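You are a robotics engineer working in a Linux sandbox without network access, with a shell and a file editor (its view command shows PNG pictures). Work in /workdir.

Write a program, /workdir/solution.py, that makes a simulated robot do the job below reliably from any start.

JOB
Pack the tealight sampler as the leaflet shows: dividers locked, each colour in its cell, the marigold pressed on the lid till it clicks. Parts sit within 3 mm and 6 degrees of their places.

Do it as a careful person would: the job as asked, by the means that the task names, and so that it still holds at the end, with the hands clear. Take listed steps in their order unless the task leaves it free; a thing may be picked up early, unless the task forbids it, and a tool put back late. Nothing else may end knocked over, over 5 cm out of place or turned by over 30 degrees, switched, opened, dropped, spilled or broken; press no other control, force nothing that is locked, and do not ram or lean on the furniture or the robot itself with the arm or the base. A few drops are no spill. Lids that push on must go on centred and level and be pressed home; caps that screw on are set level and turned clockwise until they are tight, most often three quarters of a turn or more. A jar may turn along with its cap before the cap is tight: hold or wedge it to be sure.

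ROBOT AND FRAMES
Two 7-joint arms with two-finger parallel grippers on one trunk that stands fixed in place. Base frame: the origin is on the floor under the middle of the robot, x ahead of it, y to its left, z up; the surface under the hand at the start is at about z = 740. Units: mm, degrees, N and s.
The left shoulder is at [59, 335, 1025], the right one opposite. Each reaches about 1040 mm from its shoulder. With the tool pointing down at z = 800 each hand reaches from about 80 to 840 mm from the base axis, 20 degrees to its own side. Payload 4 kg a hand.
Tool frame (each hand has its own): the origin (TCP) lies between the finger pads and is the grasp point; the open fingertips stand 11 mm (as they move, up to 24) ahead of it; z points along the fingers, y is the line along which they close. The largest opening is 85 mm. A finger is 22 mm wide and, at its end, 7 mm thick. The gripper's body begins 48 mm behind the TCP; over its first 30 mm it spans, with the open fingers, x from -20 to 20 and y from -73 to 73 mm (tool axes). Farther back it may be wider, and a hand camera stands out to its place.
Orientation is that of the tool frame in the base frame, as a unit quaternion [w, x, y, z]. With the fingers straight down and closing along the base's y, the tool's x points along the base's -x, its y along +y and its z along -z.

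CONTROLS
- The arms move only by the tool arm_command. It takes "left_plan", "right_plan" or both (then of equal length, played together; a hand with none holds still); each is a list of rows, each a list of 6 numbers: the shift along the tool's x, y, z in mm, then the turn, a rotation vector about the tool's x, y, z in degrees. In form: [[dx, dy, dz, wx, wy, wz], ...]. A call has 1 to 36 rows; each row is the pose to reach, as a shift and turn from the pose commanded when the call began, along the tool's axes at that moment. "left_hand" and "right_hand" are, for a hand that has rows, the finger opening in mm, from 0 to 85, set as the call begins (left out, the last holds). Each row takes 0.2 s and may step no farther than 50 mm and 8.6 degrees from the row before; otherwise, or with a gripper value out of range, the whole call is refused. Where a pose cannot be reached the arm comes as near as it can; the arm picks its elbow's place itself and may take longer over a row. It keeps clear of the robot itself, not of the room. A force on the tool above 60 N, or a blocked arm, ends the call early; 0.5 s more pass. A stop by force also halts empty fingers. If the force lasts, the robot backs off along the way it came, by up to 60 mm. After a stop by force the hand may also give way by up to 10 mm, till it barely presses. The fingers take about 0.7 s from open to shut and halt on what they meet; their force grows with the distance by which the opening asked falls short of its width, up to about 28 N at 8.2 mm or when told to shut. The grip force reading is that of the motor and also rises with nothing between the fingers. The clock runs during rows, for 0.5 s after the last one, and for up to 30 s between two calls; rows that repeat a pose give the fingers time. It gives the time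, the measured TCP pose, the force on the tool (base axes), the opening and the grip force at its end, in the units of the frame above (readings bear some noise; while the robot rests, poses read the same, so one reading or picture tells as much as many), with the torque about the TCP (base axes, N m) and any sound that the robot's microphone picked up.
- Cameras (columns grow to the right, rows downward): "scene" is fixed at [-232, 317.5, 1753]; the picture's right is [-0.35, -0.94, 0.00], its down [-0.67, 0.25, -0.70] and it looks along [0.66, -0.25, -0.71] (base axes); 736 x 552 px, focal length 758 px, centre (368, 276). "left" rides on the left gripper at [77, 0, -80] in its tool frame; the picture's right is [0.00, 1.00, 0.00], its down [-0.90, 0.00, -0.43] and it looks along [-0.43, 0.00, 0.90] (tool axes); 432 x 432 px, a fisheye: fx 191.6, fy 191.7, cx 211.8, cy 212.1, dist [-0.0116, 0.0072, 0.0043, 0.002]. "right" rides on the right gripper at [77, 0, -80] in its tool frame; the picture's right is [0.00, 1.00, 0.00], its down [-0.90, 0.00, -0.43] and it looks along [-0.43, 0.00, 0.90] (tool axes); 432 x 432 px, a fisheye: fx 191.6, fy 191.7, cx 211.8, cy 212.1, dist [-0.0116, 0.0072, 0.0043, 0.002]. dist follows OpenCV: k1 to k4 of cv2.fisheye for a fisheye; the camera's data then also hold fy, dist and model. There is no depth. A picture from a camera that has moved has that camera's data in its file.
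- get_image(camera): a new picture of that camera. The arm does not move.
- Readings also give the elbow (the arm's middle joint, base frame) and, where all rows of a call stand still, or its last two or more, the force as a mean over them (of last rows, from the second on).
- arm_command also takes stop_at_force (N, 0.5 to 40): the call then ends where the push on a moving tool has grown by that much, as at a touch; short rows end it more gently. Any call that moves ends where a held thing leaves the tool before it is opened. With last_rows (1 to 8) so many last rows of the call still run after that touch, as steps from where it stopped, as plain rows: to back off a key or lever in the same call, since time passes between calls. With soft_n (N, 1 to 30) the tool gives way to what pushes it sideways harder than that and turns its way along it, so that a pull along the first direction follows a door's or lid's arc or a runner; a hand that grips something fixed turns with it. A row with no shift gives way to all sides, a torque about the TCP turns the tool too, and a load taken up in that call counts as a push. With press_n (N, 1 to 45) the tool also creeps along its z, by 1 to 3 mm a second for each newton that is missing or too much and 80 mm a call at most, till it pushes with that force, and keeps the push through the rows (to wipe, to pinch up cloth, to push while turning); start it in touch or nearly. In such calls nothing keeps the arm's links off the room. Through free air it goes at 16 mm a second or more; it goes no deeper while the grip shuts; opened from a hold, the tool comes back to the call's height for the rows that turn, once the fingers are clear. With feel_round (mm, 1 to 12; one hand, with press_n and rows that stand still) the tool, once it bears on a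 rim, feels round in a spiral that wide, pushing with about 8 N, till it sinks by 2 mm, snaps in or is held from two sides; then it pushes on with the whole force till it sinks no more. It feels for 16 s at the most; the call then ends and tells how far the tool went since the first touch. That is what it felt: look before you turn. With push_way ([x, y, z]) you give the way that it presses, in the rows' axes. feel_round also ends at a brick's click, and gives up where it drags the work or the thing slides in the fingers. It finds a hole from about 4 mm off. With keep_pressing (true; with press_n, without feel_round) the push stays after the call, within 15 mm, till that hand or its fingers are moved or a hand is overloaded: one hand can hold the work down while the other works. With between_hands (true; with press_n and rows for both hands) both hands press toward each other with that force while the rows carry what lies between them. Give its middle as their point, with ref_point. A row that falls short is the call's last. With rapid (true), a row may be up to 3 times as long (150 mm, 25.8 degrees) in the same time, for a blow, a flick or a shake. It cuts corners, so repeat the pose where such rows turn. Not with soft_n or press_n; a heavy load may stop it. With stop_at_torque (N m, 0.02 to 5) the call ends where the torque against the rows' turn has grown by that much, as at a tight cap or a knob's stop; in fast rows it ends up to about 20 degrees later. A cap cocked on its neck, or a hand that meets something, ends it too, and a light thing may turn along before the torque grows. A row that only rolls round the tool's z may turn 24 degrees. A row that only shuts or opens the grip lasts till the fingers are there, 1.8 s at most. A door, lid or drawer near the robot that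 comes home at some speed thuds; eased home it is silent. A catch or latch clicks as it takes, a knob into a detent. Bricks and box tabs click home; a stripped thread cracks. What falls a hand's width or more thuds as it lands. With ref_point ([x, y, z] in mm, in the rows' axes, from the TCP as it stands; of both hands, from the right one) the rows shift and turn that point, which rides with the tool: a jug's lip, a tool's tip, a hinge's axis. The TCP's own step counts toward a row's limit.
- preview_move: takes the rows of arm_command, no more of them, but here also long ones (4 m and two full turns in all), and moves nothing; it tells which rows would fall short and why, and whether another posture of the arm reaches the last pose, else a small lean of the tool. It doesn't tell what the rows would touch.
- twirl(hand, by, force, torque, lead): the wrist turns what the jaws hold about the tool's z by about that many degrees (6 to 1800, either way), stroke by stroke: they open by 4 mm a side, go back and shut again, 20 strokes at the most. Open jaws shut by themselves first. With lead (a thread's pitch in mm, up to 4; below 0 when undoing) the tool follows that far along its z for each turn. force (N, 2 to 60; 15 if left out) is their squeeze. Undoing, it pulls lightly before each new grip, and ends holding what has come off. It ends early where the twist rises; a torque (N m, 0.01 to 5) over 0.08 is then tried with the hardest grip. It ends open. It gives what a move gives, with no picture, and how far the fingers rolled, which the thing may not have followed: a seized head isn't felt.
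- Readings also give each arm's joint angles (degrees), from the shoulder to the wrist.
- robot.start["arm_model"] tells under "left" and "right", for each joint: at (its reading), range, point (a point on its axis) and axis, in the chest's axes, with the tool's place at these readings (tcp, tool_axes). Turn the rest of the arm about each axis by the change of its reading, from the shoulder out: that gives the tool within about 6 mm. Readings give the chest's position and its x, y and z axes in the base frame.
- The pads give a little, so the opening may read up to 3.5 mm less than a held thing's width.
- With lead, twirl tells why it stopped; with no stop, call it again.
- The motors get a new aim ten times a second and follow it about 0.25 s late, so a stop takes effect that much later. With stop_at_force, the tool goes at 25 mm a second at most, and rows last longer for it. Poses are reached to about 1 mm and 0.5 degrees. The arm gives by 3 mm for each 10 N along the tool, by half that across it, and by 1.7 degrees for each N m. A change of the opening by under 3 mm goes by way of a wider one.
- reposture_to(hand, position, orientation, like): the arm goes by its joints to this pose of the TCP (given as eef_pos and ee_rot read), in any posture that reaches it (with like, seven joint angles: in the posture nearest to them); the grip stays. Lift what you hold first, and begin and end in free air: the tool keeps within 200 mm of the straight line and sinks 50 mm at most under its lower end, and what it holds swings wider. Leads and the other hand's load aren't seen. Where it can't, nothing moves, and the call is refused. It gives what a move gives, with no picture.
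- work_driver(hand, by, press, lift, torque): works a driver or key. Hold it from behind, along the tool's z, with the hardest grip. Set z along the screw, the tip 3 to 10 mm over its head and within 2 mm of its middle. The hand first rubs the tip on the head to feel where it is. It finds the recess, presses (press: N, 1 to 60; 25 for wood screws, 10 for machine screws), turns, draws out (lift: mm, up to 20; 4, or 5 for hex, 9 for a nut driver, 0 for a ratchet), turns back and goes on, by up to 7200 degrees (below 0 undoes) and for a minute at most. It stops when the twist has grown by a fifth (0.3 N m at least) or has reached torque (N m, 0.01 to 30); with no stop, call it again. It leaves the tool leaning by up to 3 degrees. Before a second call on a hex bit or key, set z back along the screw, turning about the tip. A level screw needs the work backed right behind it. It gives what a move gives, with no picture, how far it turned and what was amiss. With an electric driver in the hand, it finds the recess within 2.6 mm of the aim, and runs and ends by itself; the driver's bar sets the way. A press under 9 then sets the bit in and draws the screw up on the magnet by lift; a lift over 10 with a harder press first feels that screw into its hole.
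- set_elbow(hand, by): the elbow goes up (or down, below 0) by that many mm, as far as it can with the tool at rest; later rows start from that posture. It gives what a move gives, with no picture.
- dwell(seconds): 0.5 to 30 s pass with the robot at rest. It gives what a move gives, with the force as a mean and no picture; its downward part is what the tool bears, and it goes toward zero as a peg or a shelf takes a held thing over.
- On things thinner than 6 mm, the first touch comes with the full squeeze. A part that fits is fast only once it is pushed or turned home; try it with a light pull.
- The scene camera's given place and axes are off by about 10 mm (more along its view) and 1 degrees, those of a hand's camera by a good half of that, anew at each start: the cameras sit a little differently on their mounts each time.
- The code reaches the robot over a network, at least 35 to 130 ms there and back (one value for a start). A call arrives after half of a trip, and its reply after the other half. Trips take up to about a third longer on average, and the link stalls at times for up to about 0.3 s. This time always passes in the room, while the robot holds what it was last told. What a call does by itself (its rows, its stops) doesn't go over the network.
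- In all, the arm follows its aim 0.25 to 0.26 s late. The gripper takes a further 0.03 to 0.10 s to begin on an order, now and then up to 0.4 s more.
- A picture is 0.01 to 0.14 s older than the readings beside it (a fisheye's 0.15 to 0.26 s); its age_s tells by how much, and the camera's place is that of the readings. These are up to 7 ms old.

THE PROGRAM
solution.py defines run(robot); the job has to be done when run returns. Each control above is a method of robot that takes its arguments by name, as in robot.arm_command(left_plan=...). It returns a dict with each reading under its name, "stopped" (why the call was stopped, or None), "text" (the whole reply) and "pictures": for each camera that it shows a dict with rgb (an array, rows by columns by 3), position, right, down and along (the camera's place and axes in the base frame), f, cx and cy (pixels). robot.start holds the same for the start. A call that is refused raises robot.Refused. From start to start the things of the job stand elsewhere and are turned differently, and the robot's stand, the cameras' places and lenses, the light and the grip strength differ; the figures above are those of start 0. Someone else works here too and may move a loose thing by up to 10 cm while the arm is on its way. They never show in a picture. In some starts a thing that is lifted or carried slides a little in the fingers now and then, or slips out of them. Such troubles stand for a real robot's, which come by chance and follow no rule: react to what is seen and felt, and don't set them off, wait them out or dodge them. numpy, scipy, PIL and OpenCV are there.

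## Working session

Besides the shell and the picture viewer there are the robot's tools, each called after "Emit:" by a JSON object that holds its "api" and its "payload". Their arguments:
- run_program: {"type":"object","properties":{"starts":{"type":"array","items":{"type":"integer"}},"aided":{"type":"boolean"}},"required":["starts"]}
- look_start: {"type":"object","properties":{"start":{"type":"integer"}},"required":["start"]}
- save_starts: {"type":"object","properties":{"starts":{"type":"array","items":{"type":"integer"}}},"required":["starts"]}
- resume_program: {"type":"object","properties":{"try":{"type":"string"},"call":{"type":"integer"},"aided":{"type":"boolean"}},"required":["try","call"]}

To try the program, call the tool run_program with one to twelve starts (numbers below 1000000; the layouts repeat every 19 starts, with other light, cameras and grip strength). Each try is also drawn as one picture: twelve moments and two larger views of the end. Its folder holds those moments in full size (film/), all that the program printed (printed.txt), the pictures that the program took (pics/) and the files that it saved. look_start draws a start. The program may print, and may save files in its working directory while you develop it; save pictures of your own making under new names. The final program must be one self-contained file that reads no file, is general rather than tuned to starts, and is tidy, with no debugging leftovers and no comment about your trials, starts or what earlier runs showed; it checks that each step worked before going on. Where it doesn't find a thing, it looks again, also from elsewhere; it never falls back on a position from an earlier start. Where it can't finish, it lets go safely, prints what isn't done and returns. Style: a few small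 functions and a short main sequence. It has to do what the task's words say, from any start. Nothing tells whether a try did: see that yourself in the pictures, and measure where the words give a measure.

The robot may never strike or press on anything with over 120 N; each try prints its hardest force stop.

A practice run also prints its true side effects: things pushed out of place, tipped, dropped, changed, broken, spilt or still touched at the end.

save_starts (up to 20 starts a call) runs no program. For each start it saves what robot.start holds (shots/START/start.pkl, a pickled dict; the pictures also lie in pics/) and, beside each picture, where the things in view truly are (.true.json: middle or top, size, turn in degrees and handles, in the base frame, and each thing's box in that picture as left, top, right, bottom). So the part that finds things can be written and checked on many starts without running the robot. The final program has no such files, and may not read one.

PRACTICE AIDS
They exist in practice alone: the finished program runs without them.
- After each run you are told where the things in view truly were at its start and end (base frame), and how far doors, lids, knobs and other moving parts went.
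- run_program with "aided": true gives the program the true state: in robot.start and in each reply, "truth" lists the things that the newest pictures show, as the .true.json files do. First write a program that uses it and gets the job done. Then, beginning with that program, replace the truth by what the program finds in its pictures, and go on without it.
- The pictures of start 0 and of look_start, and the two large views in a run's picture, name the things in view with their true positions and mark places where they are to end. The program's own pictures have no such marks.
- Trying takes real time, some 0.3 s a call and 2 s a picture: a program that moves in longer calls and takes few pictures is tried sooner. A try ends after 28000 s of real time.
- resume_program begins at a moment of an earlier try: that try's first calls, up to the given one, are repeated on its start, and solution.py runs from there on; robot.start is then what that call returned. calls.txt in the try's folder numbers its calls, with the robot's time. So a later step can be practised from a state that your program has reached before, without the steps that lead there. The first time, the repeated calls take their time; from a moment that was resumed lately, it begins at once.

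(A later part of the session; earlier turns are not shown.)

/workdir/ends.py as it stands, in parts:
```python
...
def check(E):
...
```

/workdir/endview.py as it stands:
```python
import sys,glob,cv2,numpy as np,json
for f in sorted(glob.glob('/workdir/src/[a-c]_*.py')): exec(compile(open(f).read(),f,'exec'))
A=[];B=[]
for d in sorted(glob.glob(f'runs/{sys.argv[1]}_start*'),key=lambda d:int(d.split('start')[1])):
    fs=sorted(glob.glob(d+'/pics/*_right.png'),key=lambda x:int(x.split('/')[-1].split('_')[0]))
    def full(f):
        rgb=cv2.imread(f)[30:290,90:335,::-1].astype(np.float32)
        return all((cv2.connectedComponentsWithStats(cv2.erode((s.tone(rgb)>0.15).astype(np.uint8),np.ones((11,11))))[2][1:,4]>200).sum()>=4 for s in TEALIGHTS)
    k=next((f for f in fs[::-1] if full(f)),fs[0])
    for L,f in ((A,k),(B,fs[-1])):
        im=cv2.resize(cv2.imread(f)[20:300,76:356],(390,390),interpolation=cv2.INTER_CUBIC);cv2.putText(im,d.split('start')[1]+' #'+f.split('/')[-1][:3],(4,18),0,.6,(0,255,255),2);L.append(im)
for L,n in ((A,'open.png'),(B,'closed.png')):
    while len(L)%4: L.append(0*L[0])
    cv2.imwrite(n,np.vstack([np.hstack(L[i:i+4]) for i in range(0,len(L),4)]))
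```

View /workdir/m.png

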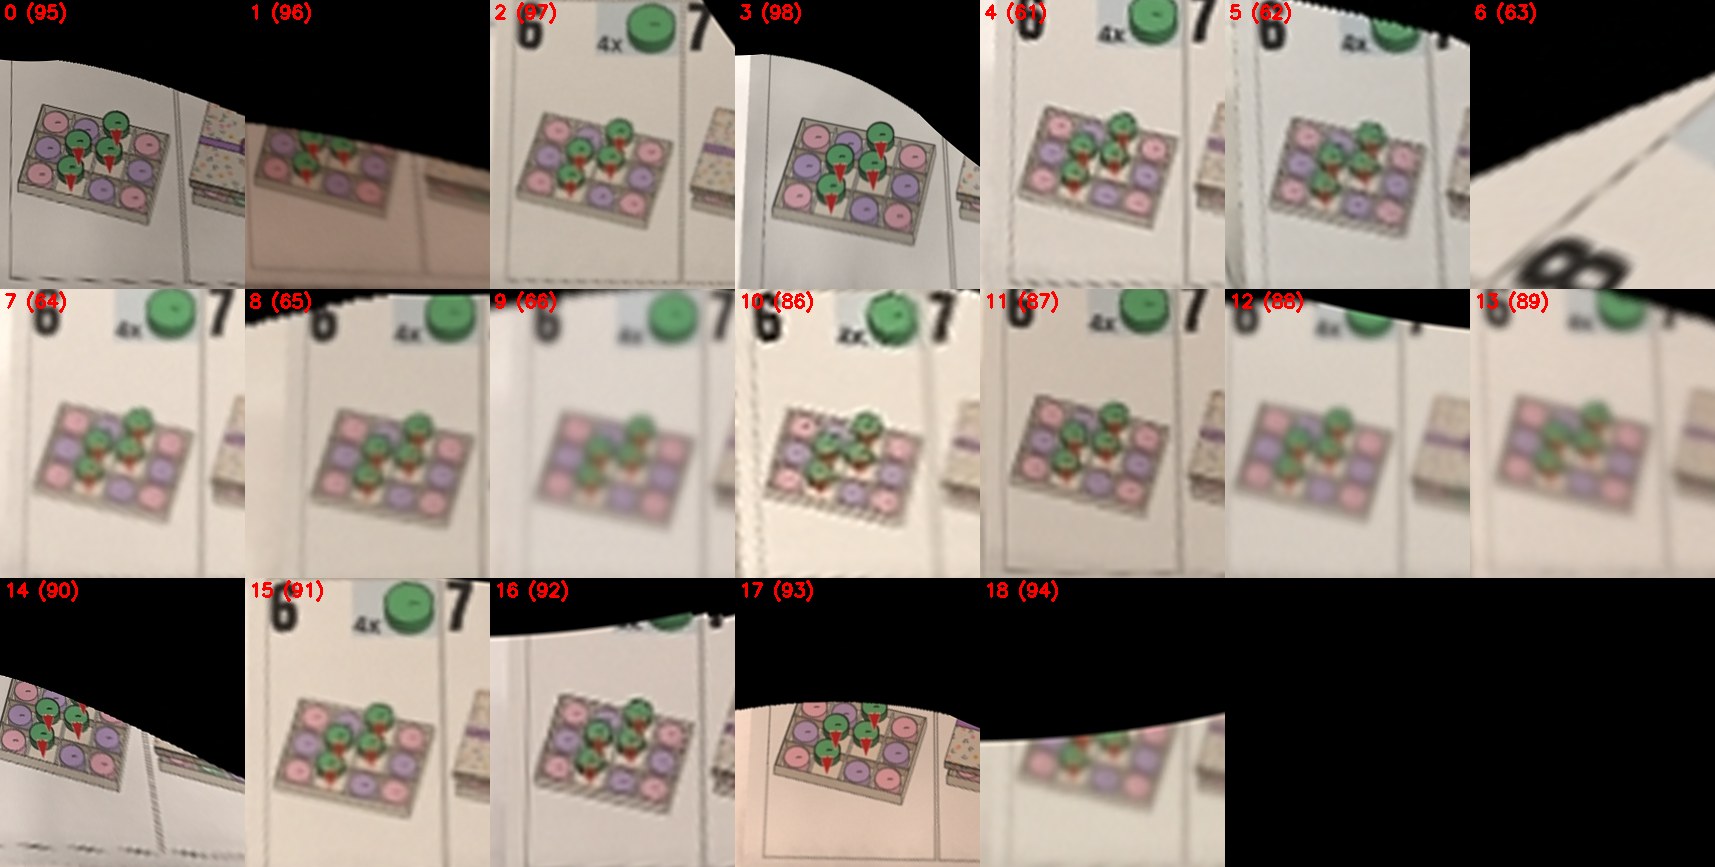

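Emit:
{"api": "run_program", "payload": {"starts": [111,112,113,114,115,116,117,130,131,133,134,135]}}

```text
start 111: the program ran to its end; ended at 850 s after 457 calls; force stops 0; side effects: none; picture: runs/042_start111/film.png
truly, at the start (base frame, mm): sampler tray middle [733.0, -42.0, 758.0], turned 138.0 degrees; long divider middle [590.0, -188.0, 760.0], turned -45.0 degrees; long divider middle [618.0, -160.0, 760.0], turned -45.0 degrees; short divider middle [737.0, -286.0, 760.0], turned 45.0 degrees; short divider middle [767.0, -315.0, 760.0], turned 45.0 degrees; short divider middle [796.0, -345.0, 760.0], turned 45.0 degrees; rose tealight middle [414.0, 175.0, 756.0], turned -28.0 degrees; lavender tealight middle [600.0, -69.0, 756.0], turned 104.0 degrees; mint tealight middle [570.0, 295.0, 748.0], turned -123.0 degrees; rose tealight middle [653.0, 105.0, 756.0], turned -13.0 degrees; lavender tealight middle [465.0, 235.0, 756.0], turned 49.0 degrees; mint tealight middle [485.0, 154.0, 756.0], turned -138.0 degrees; mint tealight middle [523.0, -216.0, 753.0], turned 48.0 degrees; lavender tealight middle [613.0, 47.0, 756.0], turned -58.0 degrees; rose tealight middle [532.0, 92.0, 756.0], turned 98.0 degrees; mint tealight middle [584.0, 124.0, 756.0], turned -48.0 degrees
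truly, at the end (base frame, mm): sampler tray middle [735.0, -45.0, 758.0], turned 137.0 degrees; long divider middle [750.0, -28.0, 759.0], turned -43.0 degrees; long divider middle [719.0, -61.0, 759.0], turned -43.0 degrees; short divider middle [735.0, -45.0, 759.0], turned 47.0 degrees; short divider middle [768.0, -75.0, 759.0], turned 47.0 degrees; short divider middle [702.0, -13.0, 759.0], turned 46.0 degrees; rose tealight middle [716.0, 34.0, 759.0], turned -23.0 degrees; lavender tealight middle [719.0, -93.0, 759.0], turned 96.0 degrees; mint tealight middle [783.0, -28.0, 759.0], turned -132.0 degrees; rose tealight middle [755.0, -124.0, 759.0], turned -15.0 degrees; lavender tealight middle [687.0, 3.0, 759.0], turned 52.0 degrees; mint tealight middle [719.0, -30.0, 759.0], turned -142.0 degrees; mint tealight middle [750.0, -60.0, 759.0], turned 171.0 degrees; lavender tealight middle [783.0, -91.0, 759.0], turned -62.0 degrees; rose tealight middle [655.0, -29.0, 759.0], turned 95.0 degrees; mint tealight middle [688.0, -61.0, 759.0], turned -44.0 degrees
Trouble: the long divider left the fingers
Trouble: the lid left the fingers
Done.

start 112: the program ran to its end; ended at 775 s after 417 calls; force stops 0; side effects: none; picture: runs/042_start112/film.png
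truly, at the start (base frame, mm): sampler tray middle [743.0, -71.0, 758.0], turned 125.0 degrees; long divider middle [590.0, -188.0, 760.0], turned -45.0 degrees; long divider middle [618.0, -160.0, 760.0], turned -45.0 degrees; short divider middle [737.0, -286.0, 760.0], turned 45.0 degrees; short divider middle [767.0, -315.0, 760.0], turned 45.0 degrees; short divider middle [796.0, -345.0, 760.0], turned 45.0 degrees; rose tealight middle [582.0, 77.0, 756.0], turned -105.0 degrees; lavender tealight middle [506.0, 135.0, 756.0], turned 71.0 degrees; mint tealight middle [484.0, 255.0, 756.0], turned -107.0 degrees; rose tealight middle [314.0, 33.0, 756.0], turned -139.0 degrees; lavender tealight middle [662.0, 120.0, 756.0], turned 117.0 degrees; mint tealight middle [544.0, -26.0, 756.0], turned -84.0 degrees; mint tealight middle [425.0, -108.0, 755.0], turned 164.0 degrees; lavender tealight middle [512.0, -197.0, 755.0], turned 69.0 degrees; rose tealight middle [457.0, -17.0, 756.0], turned 91.0 degrees; mint tealight middle [404.0, 165.0, 756.0], turned -110.0 degrees
truly, at the end (base frame, mm): sampler tray middle [713.0, -99.0, 758.0], turned 136.0 degrees; long divider middle [729.0, -83.0, 759.0], turned -44.0 degrees; long divider middle [698.0, -115.0, 759.0], turned -44.0 degrees; short divider middle [713.0, -99.0, 759.0], turned 46.0 degrees; short divider middle [745.0, -131.0, 759.0], turned 46.0 degrees; short divider middle [681.0, -67.0, 759.0], turned 46.0 degrees; rose tealight middle [732.0, -180.0, 759.0], turned -109.0 degrees; lavender tealight middle [666.0, -52.0, 759.0], turned 70.0 degrees; mint tealight middle [761.0, -82.0, 759.0], turned -150.0 degrees; rose tealight middle [696.0, -21.0, 759.0], turned -129.0 degrees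; lavender tealight middle [762.0, -147.0, 759.0], turned 115.0 degrees; mint tealight middle [666.0, -116.0, 759.0], turned -85.0 degrees; mint tealight middle [730.0, -114.0, 759.0], turned -97.0 degrees; lavender tealight middle [698.0, -147.0, 759.0], turned 129.0 degrees; rose tealight middle [633.0, -84.0, 759.0], turned 89.0 degrees; mint tealight middle [698.0, -85.0, 759.0], turned -113.0 degrees
Done.

start 113: the program ran to its end; ended at 732 s after 393 calls; force stops 0; side effects: none; picture: runs/042_start113/film.png
truly, at the start (base frame, mm): sampler tray middle [490.0, -477.0, 758.0], turned 97.0 degrees; long divider middle [334.0, -450.0, 760.0], turned -90.0 degrees; long divider middle [374.0, -450.0, 760.0], turned -90.0 degrees; short divider middle [369.0, -623.0, 760.0], turned 0.0 degrees; short divider middle [369.0, -665.0, 760.0], turned 0.0 degrees; short divider middle [369.0, -707.0, 760.0], turned 0.0 degrees; rose tealight middle [583.0, -253.0, 756.0], turned 72.0 degrees; lavender tealight middle [626.0, -85.0, 756.0], turned -91.0 degrees; mint tealight middle [580.0, -152.0, 756.0], turned 94.0 degrees; rose tealight middle [480.0, -312.0, 756.0], turned 79.0 degrees; lavender tealight middle [644.0, -157.0, 753.0], turned 125.0 degrees; mint tealight middle [271.0, -284.0, 754.0], turned 67.0 degrees; mint tealight middle [494.0, -241.0, 756.0], turned -100.0 degrees; lavender tealight middle [275.0, -155.0, 756.0], turned 140.0 degrees; rose tealight middle [346.0, -172.0, 756.0], turned 125.0 degrees; mint tealight middle [513.0, -182.0, 756.0], turned -177.0 degrees
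truly, at the end (base frame, mm): sampler tray middle [493.0, -483.0, 758.0], turned 97.0 degrees; long divider middle [516.0, -480.0, 759.0], turned -83.0 degrees; long divider middle [471.0, -485.0, 759.0], turned -83.0 degrees; short divider middle [493.0, -482.0, 759.0], turned 7.0 degrees; short divider middle [499.0, -527.0, 759.0], turned 7.0 degrees; short divider middle [488.0, -437.0, 759.0], turned 7.0 degrees; rose tealight middle [440.0, -421.0, 759.0], turned 69.0 degrees; lavender tealight middle [535.0, -456.0, 759.0], turned -97.0 degrees; mint tealight middle [540.0, -501.0, 759.0], turned 91.0 degrees; rose tealight middle [458.0, -555.0, 759.0], turned 77.0 degrees; lavender tealight middle [501.0, -549.0, 759.0], turned 117.0 degrees; mint tealight middle [496.0, -506.0, 759.0], turned 41.0 degrees; mint tealight middle [447.0, -466.0, 759.0], turned -100.0 degrees; lavender tealight middle [487.0, -415.0, 759.0], turned 140.0 degrees; rose tealight middle [547.0, -545.0, 759.0], turned 124.0 degrees; mint tealight middle [491.0, -461.0, 759.0], turned 179.0 degrees
Done.

start 114: the program ran to its end; ended at 731 s after 407 calls; force stops 0; side effects: none; picture: runs/042_start114/film.png
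truly, at the start (base frame, mm): sampler tray middle [710.0, -68.0, 758.0], turned -45.0 degrees; long divider middle [590.0, -188.0, 760.0], turned -45.0 degrees; long divider middle [618.0, -160.0, 760.0], turned -45.0 degrees; short divider middle [737.0, -286.0, 760.0], turned 45.0 degrees; short divider middle [767.0, -315.0, 760.0], turned 45.0 degrees; short divider middle [796.0, -345.0, 760.0], turned 45.0 degrees; rose tealight middle [410.0, -4.0, 756.0], turned -66.0 degrees; lavender tealight middle [535.0, -48.0, 756.0], turned -146.0 degrees; mint tealight middle [467.0, 140.0, 756.0], turned 38.0 degrees; rose tealight middle [563.0, 48.0, 756.0], turned 8.0 degrees; lavender tealight middle [315.0, -2.0, 754.0], turned -95.0 degrees; mint tealight middle [411.0, -102.0, 754.0], turned -122.0 degrees; mint tealight middle [551.0, 156.0, 756.0], turned -67.0 degrees; lavender tealight middle [608.0, 224.0, 754.0], turned 94.0 degrees; rose tealight middle [528.0, 278.0, 756.0], turned 44.0 degrees; mint tealight middle [659.0, 113.0, 756.0], turned 149.0 degrees
truly, at the end (base frame, mm): sampler tray middle [713.0, -70.0, 758.0], turned -45.0 degrees; long divider middle [729.0, -53.0, 759.0], turned -45.0 degrees; long divider middle [697.0, -85.0, 759.0], turned -45.0 degrees; short divider middle [713.0, -70.0, 759.0], turned 45.0 degrees; short divider middle [745.0, -101.0, 759.0], turned 46.0 degrees; short divider middle [681.0, -38.0, 759.0], turned 46.0 degrees; rose tealight middle [634.0, -53.0, 759.0], turned -59.0 degrees; lavender tealight middle [698.0, -118.0, 759.0], turned -155.0 degrees; mint tealight middle [761.0, -53.0, 759.0], turned 40.0 degrees; rose tealight middle [731.0, -149.0, 759.0], turned 4.0 degrees; lavender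 tealight middle [729.0, -23.0, 759.0], turned -1.0 degrees; mint tealight middle [697.0, -53.0, 759.0], turned -44.0 degrees; mint tealight middle [729.0, -85.0, 759.0], turned -69.0 degrees; lavender tealight middle [761.0, -117.0, 759.0], turned 96.0 degrees; rose tealight middle [794.0, -85.0, 759.0], turned 20.0 degrees; mint tealight middle [665.0, -85.0, 759.0], turned 161.0 degrees
Done.

start 115: the program ran to its end; ended at 760 s after 412 calls; force stops 0; side effects: none; picture: runs/042_start115/film.png
truly, at the start (base frame, mm): sampler tray middle [484.0, -515.0, 758.0], turned 78.0 degrees; long divider middle [284.0, -450.0, 760.0], turned -90.0 degrees; long divider middle [324.0, -450.0, 760.0], turned -90.0 degrees; short divider middle [319.0, -623.0, 760.0], turned 0.0 degrees; short divider middle [319.0, -665.0, 760.0], turned 0.0 degrees; short divider middle [319.0, -707.0, 760.0], turned 0.0 degrees; rose tealight middle [221.0, -421.0, 754.0], turned -142.0 degrees; lavender tealight middle [518.0, -287.0, 756.0], turned -94.0 degrees; mint tealight middle [585.0, -182.0, 755.0], turned -119.0 degrees; rose tealight middle [223.0, -85.0, 755.0], turned 26.0 degrees; lavender tealight middle [346.0, -77.0, 756.0], turned 60.0 degrees; mint tealight middle [585.0, -107.0, 755.0], turned -120.0 degrees; mint tealight middle [299.0, -162.0, 756.0], turned 147.0 degrees; lavender tealight middle [465.0, -64.0, 756.0], turned -21.0 degrees; rose tealight middle [379.0, -306.0, 756.0], turned 1.0 degrees; mint tealight middle [244.0, -579.0, 756.0], turned 154.0 degrees
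truly, at the end (base frame, mm): sampler tray middle [482.0, -516.0, 758.0], turned 78.0 degrees; long divider middle [504.0, -520.0, 759.0], turned -102.0 degrees; long divider middle [460.0, -511.0, 759.0], turned -102.0 degrees; short divider middle [482.0, -515.0, 759.0], turned -12.0 degrees; short divider middle [473.0, -560.0, 759.0], turned -12.0 degrees; short divider middle [492.0, -472.0, 759.0], turned -12.0 degrees; rose tealight middle [423.0, -573.0, 759.0], turned -136.0 degrees; lavender tealight middle [434.0, -527.0, 759.0], turned -102.0 degrees; mint tealight middle [478.0, -539.0, 759.0], turned -126.0 degrees; rose tealight middle [539.0, -460.0, 759.0], turned 18.0 degrees; lavender tealight middle [530.0, -503.0, 759.0], turned 59.0 degrees; mint tealight middle [522.0, -547.0, 759.0], turned -126.0 degrees; mint tealight middle [486.0, -494.0, 759.0], turned 140.0 degrees; lavender tealight middle [496.0, -450.0, 759.0], turned -24.0 degrees; rose tealight middle [452.0, -441.0, 759.0], turned -1.0 degrees; mint tealight middle [443.0, -484.0, 759.0], turned 154.0 degrees
Done.

start 116: the program ran to its end; ended at 846 s after 445 calls; force stops 0; side effects: none; picture: runs/042_start116/film.png
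truly, at the start (base frame, mm): sampler tray middle [454.0, -450.0, 758.0], turned -90.0 degrees; long divider middle [284.0, -450.0, 760.0], turned -90.0 degrees; long divider middle [324.0, -450.0, 760.0], turned -90.0 degrees; short divider middle [319.0, -623.0, 760.0], turned 0.0 degrees; short divider middle [319.0, -665.0, 760.0], turned 0.0 degrees; short divider middle [319.0, -707.0, 760.0], turned 0.0 degrees; rose tealight middle [577.0, -196.0, 756.0], turned 118.0 degrees; lavender tealight middle [488.0, -261.0, 756.0], turned 69.0 degrees; mint tealight middle [441.0, -166.0, 756.0], turned 102.0 degrees; rose tealight middle [217.0, -344.0, 753.0], turned -141.0 degrees; lavender tealight middle [518.0, -87.0, 756.0], turned -70.0 degrees; mint tealight middle [293.0, -94.0, 756.0], turned 86.0 degrees; mint tealight middle [225.0, -142.0, 756.0], turned -23.0 degrees; lavender tealight middle [325.0, -296.0, 756.0], turned 97.0 degrees; rose tealight middle [326.0, -233.0, 756.0], turned 24.0 degrees; mint tealight middle [232.0, -416.0, 756.0], turned 123.0 degrees
truly, at the end (base frame, mm): sampler tray middle [456.0, -455.0, 758.0], turned -89.0 degrees; long divider middle [479.0, -455.0, 759.0], turned -89.0 degrees; long divider middle [434.0, -455.0, 759.0], turned -89.0 degrees; short divider middle [456.0, -455.0, 759.0], turned 1.0 degrees; short divider middle [457.0, -500.0, 759.0], turned 1.0 degrees; rose tealight middle [503.0, -522.0, 759.0], turned 130.0 degrees; lavender tealight middle [457.0, -523.0, 759.0], turned 70.0 degrees; mint tealight middle [457.0, -478.0, 759.0], turned 105.0 degrees; rose tealight middle [413.0, -526.0, 759.0], turned -139.0 degrees; lavender tealight middle [500.0, -432.0, 759.0], turned -71.0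 degrees; mint tealight middle [502.0, -477.0, 759.0], turned 87.0 degrees; mint tealight middle [456.0, -434.0, 759.0], turned -14.0 degrees; lavender tealight middle [411.0, -479.0, 759.0], turned 105.0 degrees; rose tealight middle [411.0, -389.0, 759.0], turned 20.0 degrees; mint tealight middle [412.0, -435.0, 759.0], turned 128.0 degrees; lavender tealight middle [455.0, -389.0, 759.0], turned 148.0 degrees
Trouble: the marigold left the fingers
Trouble: the marigold did not click
Done.

start 117: the program ran to its end; ended at 715 s after 375 calls; force stops 0; side effects: none; picture: runs/042_start117/film.png
truly, at the start (base frame, mm): sampler tray middle [493.0, -414.0, 758.0], turned 6.0 degrees; long divider middle [334.0, -450.0, 760.0], turned -90.0 degrees; long divider middle [374.0, -450.0, 760.0], turned -90.0 degrees; short divider middle [369.0, -623.0, 760.0], turned 0.0 degrees; short divider middle [369.0, -665.0, 760.0], turned 0.0 degrees; short divider middle [369.0, -707.0, 760.0], turned 0.0 degrees; rose tealight middle [274.0, -370.0, 755.0], turned 12.0 degrees; lavender tealight middle [528.0, -160.0, 756.0], turned -173.0 degrees; mint tealight middle [527.0, -76.0, 756.0], turned 44.0 degrees; rose tealight middle [365.0, -287.0, 756.0], turned 120.0 degrees; lavender tealight middle [646.0, -168.0, 753.0], turned -163.0 degrees; mint tealight middle [485.0, -286.0, 756.0], turned 100.0 degrees; mint tealight middle [586.0, -181.0, 756.0], turned -9.0 degrees; lavender tealight middle [274.0, -210.0, 755.0], turned -101.0 degrees; rose tealight middle [606.0, -281.0, 756.0], turned -164.0 degrees; mint tealight middle [285.0, -146.0, 756.0], turned 156.0 degrees
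truly, at the end (base frame, mm): sampler tray middle [490.0, -414.0, 758.0], turned 6.0 degrees; long divider middle [492.0, -436.0, 759.0], turned 6.0 degrees; long divider middle [488.0, -391.0, 759.0], turned -174.0 degrees; short divider middle [490.0, -414.0, 759.0], turned -84.0 degrees; short divider middle [445.0, -418.0, 759.0], turned -84.0 degrees; short divider middle [535.0, -409.0, 759.0], turned -84.0 degrees; rose tealight middle [427.0, -466.0, 759.0], turned 7.0 degrees; lavender tealight middle [463.0, -372.0, 759.0], turned -180.0 degrees; mint tealight middle [512.0, -413.0, 759.0], turned 43.0 degrees; rose tealight middle [417.0, -376.0, 759.0], turned 110.0 degrees; lavender tealight middle [557.0, -408.0, 759.0], turned 154.0 degrees; mint tealight middle [507.0, -367.0, 759.0], turned 94.0 degrees; mint tealight middle [468.0, -416.0, 759.0], turned -12.0 degrees; lavender tealight middle [423.0, -420.0, 759.0], turned -105.0 degrees; rose tealight middle [553.0, -363.0, 759.0], turned -167.0 degrees; mint tealight middle [471.0, -461.0, 759.0], turned 153.0 degrees
Done.

start 130: the program ran to its end; ended at 871 s after 451 calls; force stops 0; side effects: none; picture: runs/042_start130/film.png
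truly, at the start (base frame, mm): sampler tray middle [733.0, -42.0, 758.0], turned 138.0 degrees; long divider middle [590.0, -188.0, 760.0], turned -45.0 degrees; long divider middle [618.0, -160.0, 760.0], turned -45.0 degrees; short divider middle [737.0, -286.0, 760.0], turned 45.0 degrees; short divider middle [767.0, -315.0, 760.0], turned 45.0 degrees; short divider middle [796.0, -345.0, 760.0], turned 45.0 degrees; rose tealight middle [414.0, 175.0, 756.0], turned -28.0 degrees; lavender tealight middle [600.0, -69.0, 756.0], turned 104.0 degrees; mint tealight middle [570.0, 295.0, 748.0], turned -123.0 degrees; rose tealight middle [653.0, 105.0, 756.0], turned -13.0 degrees; lavender tealight middle [465.0, 235.0, 756.0], turned 49.0 degrees; mint tealight middle [485.0, 154.0, 756.0], turned -138.0 degrees; mint tealight middle [523.0, -216.0, 753.0], turned 48.0 degrees; lavender tealight middle [613.0, 47.0, 756.0], turned -58.0 degrees; rose tealight middle [532.0, 92.0, 756.0], turned 98.0 degrees; mint tealight middle [584.0, 124.0, 756.0], turned -48.0 degrees
truly, at the end (base frame, mm): sampler tray middle [735.0, -44.0, 758.0], turned 139.0 degrees; long divider middle [750.0, -27.0, 759.0], turned -41.0 degrees; long divider middle [721.0, -61.0, 759.0], turned -41.0 degrees; short divider middle [736.0, -44.0, 759.0], turned 50.0 degrees; short divider middle [770.0, -73.0, 759.0], turned 49.0 degrees; short divider middle [702.0, -14.0, 759.0], turned 49.0 degrees; rose tealight middle [714.0, 35.0, 759.0], turned -21.0 degrees; lavender tealight middle [722.0, -92.0, 759.0], turned 97.0 degrees; mint tealight middle [782.0, -24.0, 759.0], turned -120.0 degrees; rose tealight middle [756.0, -123.0, 759.0], turned -14.0 degrees; lavender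 tealight middle [684.0, 2.0, 759.0], turned 53.0 degrees; mint tealight middle [719.0, -29.0, 759.0], turned -141.0 degrees; mint tealight middle [753.0, -58.0, 759.0], turned -77.0 degrees; lavender tealight middle [787.0, -90.0, 759.0], turned -60.0 degrees; rose tealight middle [655.0, -31.0, 759.0], turned 97.0 degrees; mint tealight middle [688.0, -64.0, 759.0], turned -36.0 degrees
Trouble: the short divider left the fingers
Done.

start 131: the program ran to its end; ended at 867 s after 458 calls; force stops 0; side effects: none; picture: runs/042_start131/film.png
truly, at the start (base frame, mm): sampler tray middle [743.0, -71.0, 758.0], turned 125.0 degrees; long divider middle [590.0, -188.0, 760.0], turned -45.0 degrees; long divider middle [618.0, -160.0, 760.0], turned -45.0 degrees; short divider middle [737.0, -286.0, 760.0], turned 45.0 degrees; short divider middle [767.0, -315.0, 760.0], turned 45.0 degrees; short divider middle [796.0, -345.0, 760.0], turned 45.0 degrees; rose tealight middle [582.0, 77.0, 756.0], turned -105.0 degrees; lavender tealight middle [506.0, 135.0, 756.0], turned 71.0 degrees; mint tealight middle [484.0, 255.0, 756.0], turned -107.0 degrees; rose tealight middle [314.0, 33.0, 756.0], turned -139.0 degrees; lavender tealight middle [662.0, 120.0, 756.0], turned 117.0 degrees; mint tealight middle [544.0, -26.0, 756.0], turned -84.0 degrees; mint tealight middle [425.0, -108.0, 755.0], turned 164.0 degrees; lavender tealight middle [512.0, -197.0, 755.0], turned 69.0 degrees; rose tealight middle [457.0, -17.0, 756.0], turned 91.0 degrees; mint tealight middle [404.0, 165.0, 756.0], turned -110.0 degrees
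truly, at the end (base frame, mm): sampler tray middle [716.0, -97.0, 758.0], turned 136.0 degrees; long divider middle [731.0, -81.0, 759.0], turned -44.0 degrees; long divider middle [700.0, -113.0, 759.0], turned -44.0 degrees; short divider middle [716.0, -97.0, 759.0], turned 46.0 degrees; short divider middle [748.0, -129.0, 759.0], turned 46.0 degrees; short divider middle [683.0, -66.0, 759.0], turned 46.0 degrees; rose tealight middle [734.0, -177.0, 759.0], turned -105.0 degrees; lavender tealight middle [667.0, -51.0, 759.0], turned 73.0 degrees; mint tealight middle [763.0, -81.0, 759.0], turned -104.0 degrees; rose tealight middle [699.0, -18.0, 759.0], turned -127.0 degrees; lavender tealight middle [765.0, -145.0, 759.0], turned 117.0 degrees; mint tealight middle [669.0, -114.0, 759.0], turned -85.0 degrees; mint tealight middle [732.0, -113.0, 759.0], turned -104.0 degrees; lavender tealight middle [701.0, -144.0, 759.0], turned 130.0 degrees; rose tealight middle [635.0, -83.0, 759.0], turned 97.0 degrees; mint tealight middle [700.0, -82.0, 759.0], turned -106.0 degrees
Trouble: the mint tealight left the fingers
Trouble: the lid left the fingers
Done.

start 133: the program ran to its end; ended at 687 s after 372 calls; force stops 0; side effects: none; picture: runs/042_start133/film.png
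truly, at the start (base frame, mm): sampler tray middle [710.0, -68.0, 758.0], turned -45.0 degrees; long divider middle [590.0, -188.0, 760.0], turned -45.0 degrees; long divider middle [618.0, -160.0, 760.0], turned -45.0 degrees; short divider middle [737.0, -286.0, 760.0], turned 45.0 degrees; short divider middle [767.0, -315.0, 760.0], turned 45.0 degrees; short divider middle [796.0, -345.0, 760.0], turned 45.0 degrees; rose tealight middle [410.0, -4.0, 756.0], turned -66.0 degrees; lavender tealight middle [535.0, -48.0, 756.0], turned -146.0 degrees; mint tealight middle [467.0, 140.0, 756.0], turned 38.0 degrees; rose tealight middle [563.0, 48.0, 756.0], turned 8.0 degrees; lavender tealight middle [315.0, -2.0, 754.0], turned -95.0 degrees; mint tealight middle [411.0, -102.0, 754.0], turned -122.0 degrees; mint tealight middle [551.0, 156.0, 756.0], turned -67.0 degrees; lavender tealight middle [608.0, 224.0, 754.0], turned 94.0 degrees; rose tealight middle [528.0, 278.0, 756.0], turned 44.0 degrees; mint tealight middle [659.0, 113.0, 756.0], turned 149.0 degrees
truly, at the end (base frame, mm): sampler tray middle [716.0, -71.0, 758.0], turned -46.0 degrees; long divider middle [733.0, -56.0, 759.0], turned -46.0 degrees; long divider middle [700.0, -87.0, 759.0], turned -46.0 degrees; short divider middle [716.0, -71.0, 759.0], turned 44.0 degrees; short divider middle [748.0, -103.0, 759.0], turned 44.0 degrees; short divider middle [685.0, -39.0, 759.0], turned 44.0 degrees; rose tealight middle [637.0, -55.0, 759.0], turned -68.0 degrees; lavender tealight middle [699.0, -118.0, 759.0], turned -147.0 degrees; mint tealight middle [764.0, -57.0, 759.0], turned 38.0 degrees; rose tealight middle [732.0, -151.0, 759.0], turned 9.0 degrees; lavender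 tealight middle [732.0, -25.0, 759.0], turned 142.0 degrees; mint tealight middle [701.0, -54.0, 759.0], turned -46.0 degrees; mint tealight middle [731.0, -88.0, 759.0], turned -63.0 degrees; lavender tealight middle [763.0, -120.0, 759.0], turned 109.0 degrees; rose tealight middle [797.0, -89.0, 759.0], turned 0.0 degrees; mint tealight middle [670.0, -86.0, 759.0], turned 160.0 degrees
Done.

start 134: the program ran to its end; ended at 1008 s after 487 calls; force stops 0; side effects: none; picture: runs/042_start134/film.png
truly, at the start (base frame, mm): sampler tray middle [484.0, -515.0, 758.0], turned 78.0 degrees; long divider middle [284.0, -450.0, 760.0], turned -90.0 degrees; long divider middle [324.0, -450.0, 760.0], turned -90.0 degrees; short divider middle [319.0, -623.0, 760.0], turned 0.0 degrees; short divider middle [319.0, -665.0, 760.0], turned 0.0 degrees; short divider middle [319.0, -707.0, 760.0], turned 0.0 degrees; rose tealight middle [221.0, -421.0, 754.0], turned -142.0 degrees; lavender tealight middle [518.0, -287.0, 756.0], turned -94.0 degrees; mint tealight middle [585.0, -182.0, 755.0], turned -119.0 degrees; rose tealight middle [223.0, -85.0, 755.0], turned 26.0 degrees; lavender tealight middle [346.0, -77.0, 756.0], turned 60.0 degrees; mint tealight middle [585.0, -107.0, 755.0], turned -120.0 degrees; mint tealight middle [299.0, -162.0, 756.0], turned 147.0 degrees; lavender tealight middle [465.0, -64.0, 756.0], turned -21.0 degrees; rose tealight middle [379.0, -306.0, 756.0], turned 1.0 degrees; mint tealight middle [244.0, -579.0, 756.0], turned 154.0 degrees
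truly, at the end (base frame, mm): sampler tray middle [467.0, -422.0, 758.0], turned 76.0 degrees; long divider middle [489.0, -427.0, 759.0], turned -104.0 degrees; long divider middle [445.0, -416.0, 759.0], turned -104.0 degrees; short divider middle [467.0, -422.0, 759.0], turned -14.0 degrees; short divider middle [456.0, -465.0, 759.0], turned -14.0 degrees; short divider middle [478.0, -378.0, 759.0], turned -14.0 degrees; rose tealight middle [495.0, -498.0, 759.0], turned -138.0 degrees; lavender tealight middle [419.0, -434.0, 759.0], turned -93.0 degrees; mint tealight middle [473.0, -400.0, 759.0], turned -68.0 degrees; rose tealight middle [527.0, -367.0, 759.0], turned 16.0 degrees; lavender tealight middle [516.0, -411.0, 759.0], turned 57.0 degrees; mint tealight middle [505.0, -454.0, 759.0], turned -128.0 degrees; mint tealight middle [429.0, -389.0, 759.0], turned 138.0 degrees; lavender tealight middle [484.0, -356.0, 759.0], turned -26.0 degrees; rose tealight middle [408.0, -478.0, 759.0], turned -3.0 degrees; mint tealight middle [462.0, -443.0, 759.0], turned 146.0 degrees
Trouble: the views of the tray do not agree
Trouble: the long divider left the fingers
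Trouble: the short divider left the fingers
Done.

start 135: the program ran to its end; ended at 666 s after 380 calls; force stops 0; side effects: none; picture: runs/042_start135/film.png
truly, at the start (base frame, mm): sampler tray middle [454.0, -450.0, 758.0], turned -90.0 degrees; long divider middle [284.0, -450.0, 760.0], turned -90.0 degrees; long divider middle [324.0, -450.0, 760.0], turned -90.0 degrees; short divider middle [319.0, -623.0, 760.0], turned 0.0 degrees; short divider middle [319.0, -665.0, 760.0], turned 0.0 degrees; short divider middle [319.0, -707.0, 760.0], turned 0.0 degrees; rose tealight middle [577.0, -196.0, 756.0], turned 118.0 degrees; lavender tealight middle [488.0, -261.0, 756.0], turned 69.0 degrees; mint tealight middle [441.0, -166.0, 756.0], turned 102.0 degrees; rose tealight middle [217.0, -344.0, 753.0], turned -141.0 degrees; lavender tealight middle [518.0, -87.0, 756.0], turned -70.0 degrees; mint tealight middle [293.0, -94.0, 756.0], turned 86.0 degrees; mint tealight middle [225.0, -142.0, 756.0], turned -23.0 degrees; lavender tealight middle [325.0, -296.0, 756.0], turned 97.0 degrees; rose tealight middle [326.0, -233.0, 756.0], turned 24.0 degrees; mint tealight middle [232.0, -416.0, 756.0], turned 123.0 degrees
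truly, at the end (base frame, mm): sampler tray middle [454.0, -458.0, 758.0], turned -91.0 degrees; long divider middle [476.0, -458.0, 759.0], turned -91.0 degrees; long divider middle [431.0, -457.0, 759.0], turned -91.0 degrees; short divider middle [454.0, -458.0, 759.0], turned -1.0 degrees; short divider middle [453.0, -503.0, 759.0], turned -1.0 degrees; short divider middle [454.0, -412.0, 759.0], turned -1.0 degrees; rose tealight middle [496.0, -528.0, 759.0], turned 117.0 degrees; lavender tealight middle [452.0, -526.0, 759.0], turned 67.0 degrees; mint tealight middle [453.0, -481.0, 759.0], turned 103.0 degrees; rose tealight middle [407.0, -525.0, 759.0], turned -146.0 degrees; lavender tealight middle [500.0, -437.0, 759.0], turned -74.0 degrees; mint tealight middle [499.0, -482.0, 759.0], turned 84.0 degrees; mint tealight middle [454.0, -436.0, 759.0], turned -25.0 degrees; lavender tealight middle [409.0, -479.0, 759.0], turned 101.0 degrees; rose tealight middle [411.0, -389.0, 759.0], turned 19.0 degrees; mint tealight middle [409.0, -435.0, 759.0], turned 125.0 degrees
Done.
```

```bash
cd /workdir; cat > ends2.py <<'E'
from ends import check
check({
111:"735 -45 137|750 -28 -43,719 -61 -43,735 -45 47,768 -75 47,702 -13 46|R 716 34,L 719 -93,M 783 -28,R 755 -124,L 687 3,M 719 -30,M 750 -60,L 783 -91,R 655 -29,M 688 -61",
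112:"713 -99 136|729 -83 -44,698 -115 -44,713 -99 46,745 -131 46,681 -67 46|R 732 -180,L 666 -52,M 761 -82,R 696 -21,L 762 -147,M 666 -116,M 730 -114,L 698 -147,R 633 -84,M 698 -85",
113:"493 -483 97|516 -480 -83,471 -485 -83,493 -482 7,499 -527 7,488 -437 7|R 440 -421,L 535 -456,M 540 -501,R 458 -555,L 501 -549,M 496 -506,M 447 -466,L 487 -415,R 547 -545,M 491 -461",
114:"713 -70 -45|729 -53 -45,697 -85 -45,713 -70 45,745 -101 46,681 -38 46|R 634 -53,L 698 -118,M 761 -53,R 731 -149,L 729 -23,M 697 -53,M 729 -85,L 761 -117,R 794 -85,M 665 -85",
115:"482 -516 78|504 -520 -102,460 -511 -102,482 -515 -12,473 -560 -12,492 -472 -12|R 423 -573,L 434 -527,M 478 -539,R 539 -460,L 530 -503,M 522 -547,M 486 -494,L 496 -450,R 452 -441,M 443 -484",
116:"456 -455 -89|479 -455 -89,434 -455 -89,456 -455 1,457 -500 1|R 503 -522,L 457 -523,M 457 -478,R 413 -526,L 500 -432,M 502 -477,M 456 -434,L 411 -479,R 411 -389,M 412 -435,L 455 -389",
117:"490 -414 6|492 -436 6,488 -391 -174,490 -414 -84,445 -418 -84,535 -409 -84|R 427 -466,L 463 -372,M 512 -413,R 417 -376,L 557 -408,M 507 -367,M 468 -416,L 423 -420,R 553 -363,M 471 -461",
130:"735 -44 139|750 -27 -41,721 -61 -41,736 -44 50,770 -73 49,702 -14 49|R 714 35,L 722 -92,M 782 -24,R 756 -123,L 684 2,M 719 -29,M 753 -58,L 787 -90,R 655 -31,M 688 -64",
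131:"716 -97 136|731 -81 -44,700 -113 -44,716 -97 46,748 -129 46,683 -66 46|R 734 -177,L 667 -51,M 763 -81,R 699 -18,L 765 -145,M 669 -114,M 732 -113,L 701 -144,R 635 -83,M 700 -82",
133:"716 -71 -46|733 -56 -46,700 -87 -46,716 -71 44,748 -103 44,685 -39 44|R 637 -55,L 699 -118,M 764 -57,R 732 -151,L 732 -25,M 701 -54,M 731 -88,L 763 -120,R 797 -89,M 670 -86",
134:"467 -422 76|489 -427 -104,445 -416 -104,467 -422 -14,456 -465 -14,478 -378 -14|R 495 -498,L 419 -434,M 473 -400,R 527 -367,L 516 -411,M 505 -454,M 429 -389,L 484 -356,R 408 -478,M 462 -443",
135:"454 -458 -91|476 -458 -91,431 -457 -91,454 -458 -1,453 -503 -1,454 -412 -1|R 496 -528,L 452 -526,M 453 -481,R 407 -525,L 500 -437,M 499 -482,M 454 -436,L 409 -479,R 411 -389,M 409 -435",
})
E
python3 ends2.py; sed -i 's/>0.15).astype/>0.11).astype/' endview.py; python3 endview.py 042; python3 - <<'E'
import glob,cv2,numpy as np
fs=sorted(glob.glob('runs/042_start134/pics/*_right.png'),key=lambda x:int(x.split('/')[-1].split('_')[0]))[:12]
T=[]
for f in fs:
    im=cv2.resize(cv2.imread(f),(380,380));cv2.putText(im,f.split('/')[-1][:3],(4,18),0,.6,(0,255,255),2);T.append(im)
cv2.imwrite('m.png',np.vstack([np.hstack(T[i:i+4]) for i in (0,4,8)]))
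E
```

```text
111 dividers max 1.3 mm 1 deg | colours True | tealights [2.9 2.4 1.8]
112 dividers max 0.8 mm 0 deg | colours True | tealights [2.4 2.  1.6]
113 dividers max 1.4 mm 0 deg | colours True | tealights [2.4 1.5 1.4]
114 dividers max 1.1 mm 1 deg | colours True | tealights [2.2 1.7 1.2]
115 dividers max 1.0 mm 0 deg | colours True | tealights [1.8 1.2 1.2]
116 dividers max 0.6 mm 0 deg | colours True | tealights [2.8 2.2 1.5]
117 dividers max 0.7 mm 0 deg | colours True | tealights [1.4 1.3 1.2]
130 dividers max 1.2 mm 1 deg | colours True | tealights [2.7 2.  1.7]
131 dividers max 0.8 mm 0 deg | colours True | tealights [1.3 1.2 1. ]
133 dividers max 1.0 mm 0 deg | colours True | tealights [2.  1.9 1.6]
134 dividers max 0.7 mm 0 deg | colours True | tealights [1.7 1.5 0.9]
135 dividers max 1.3 mm 0 deg | colours True | tealights [2.5 1.1 1. ]
```

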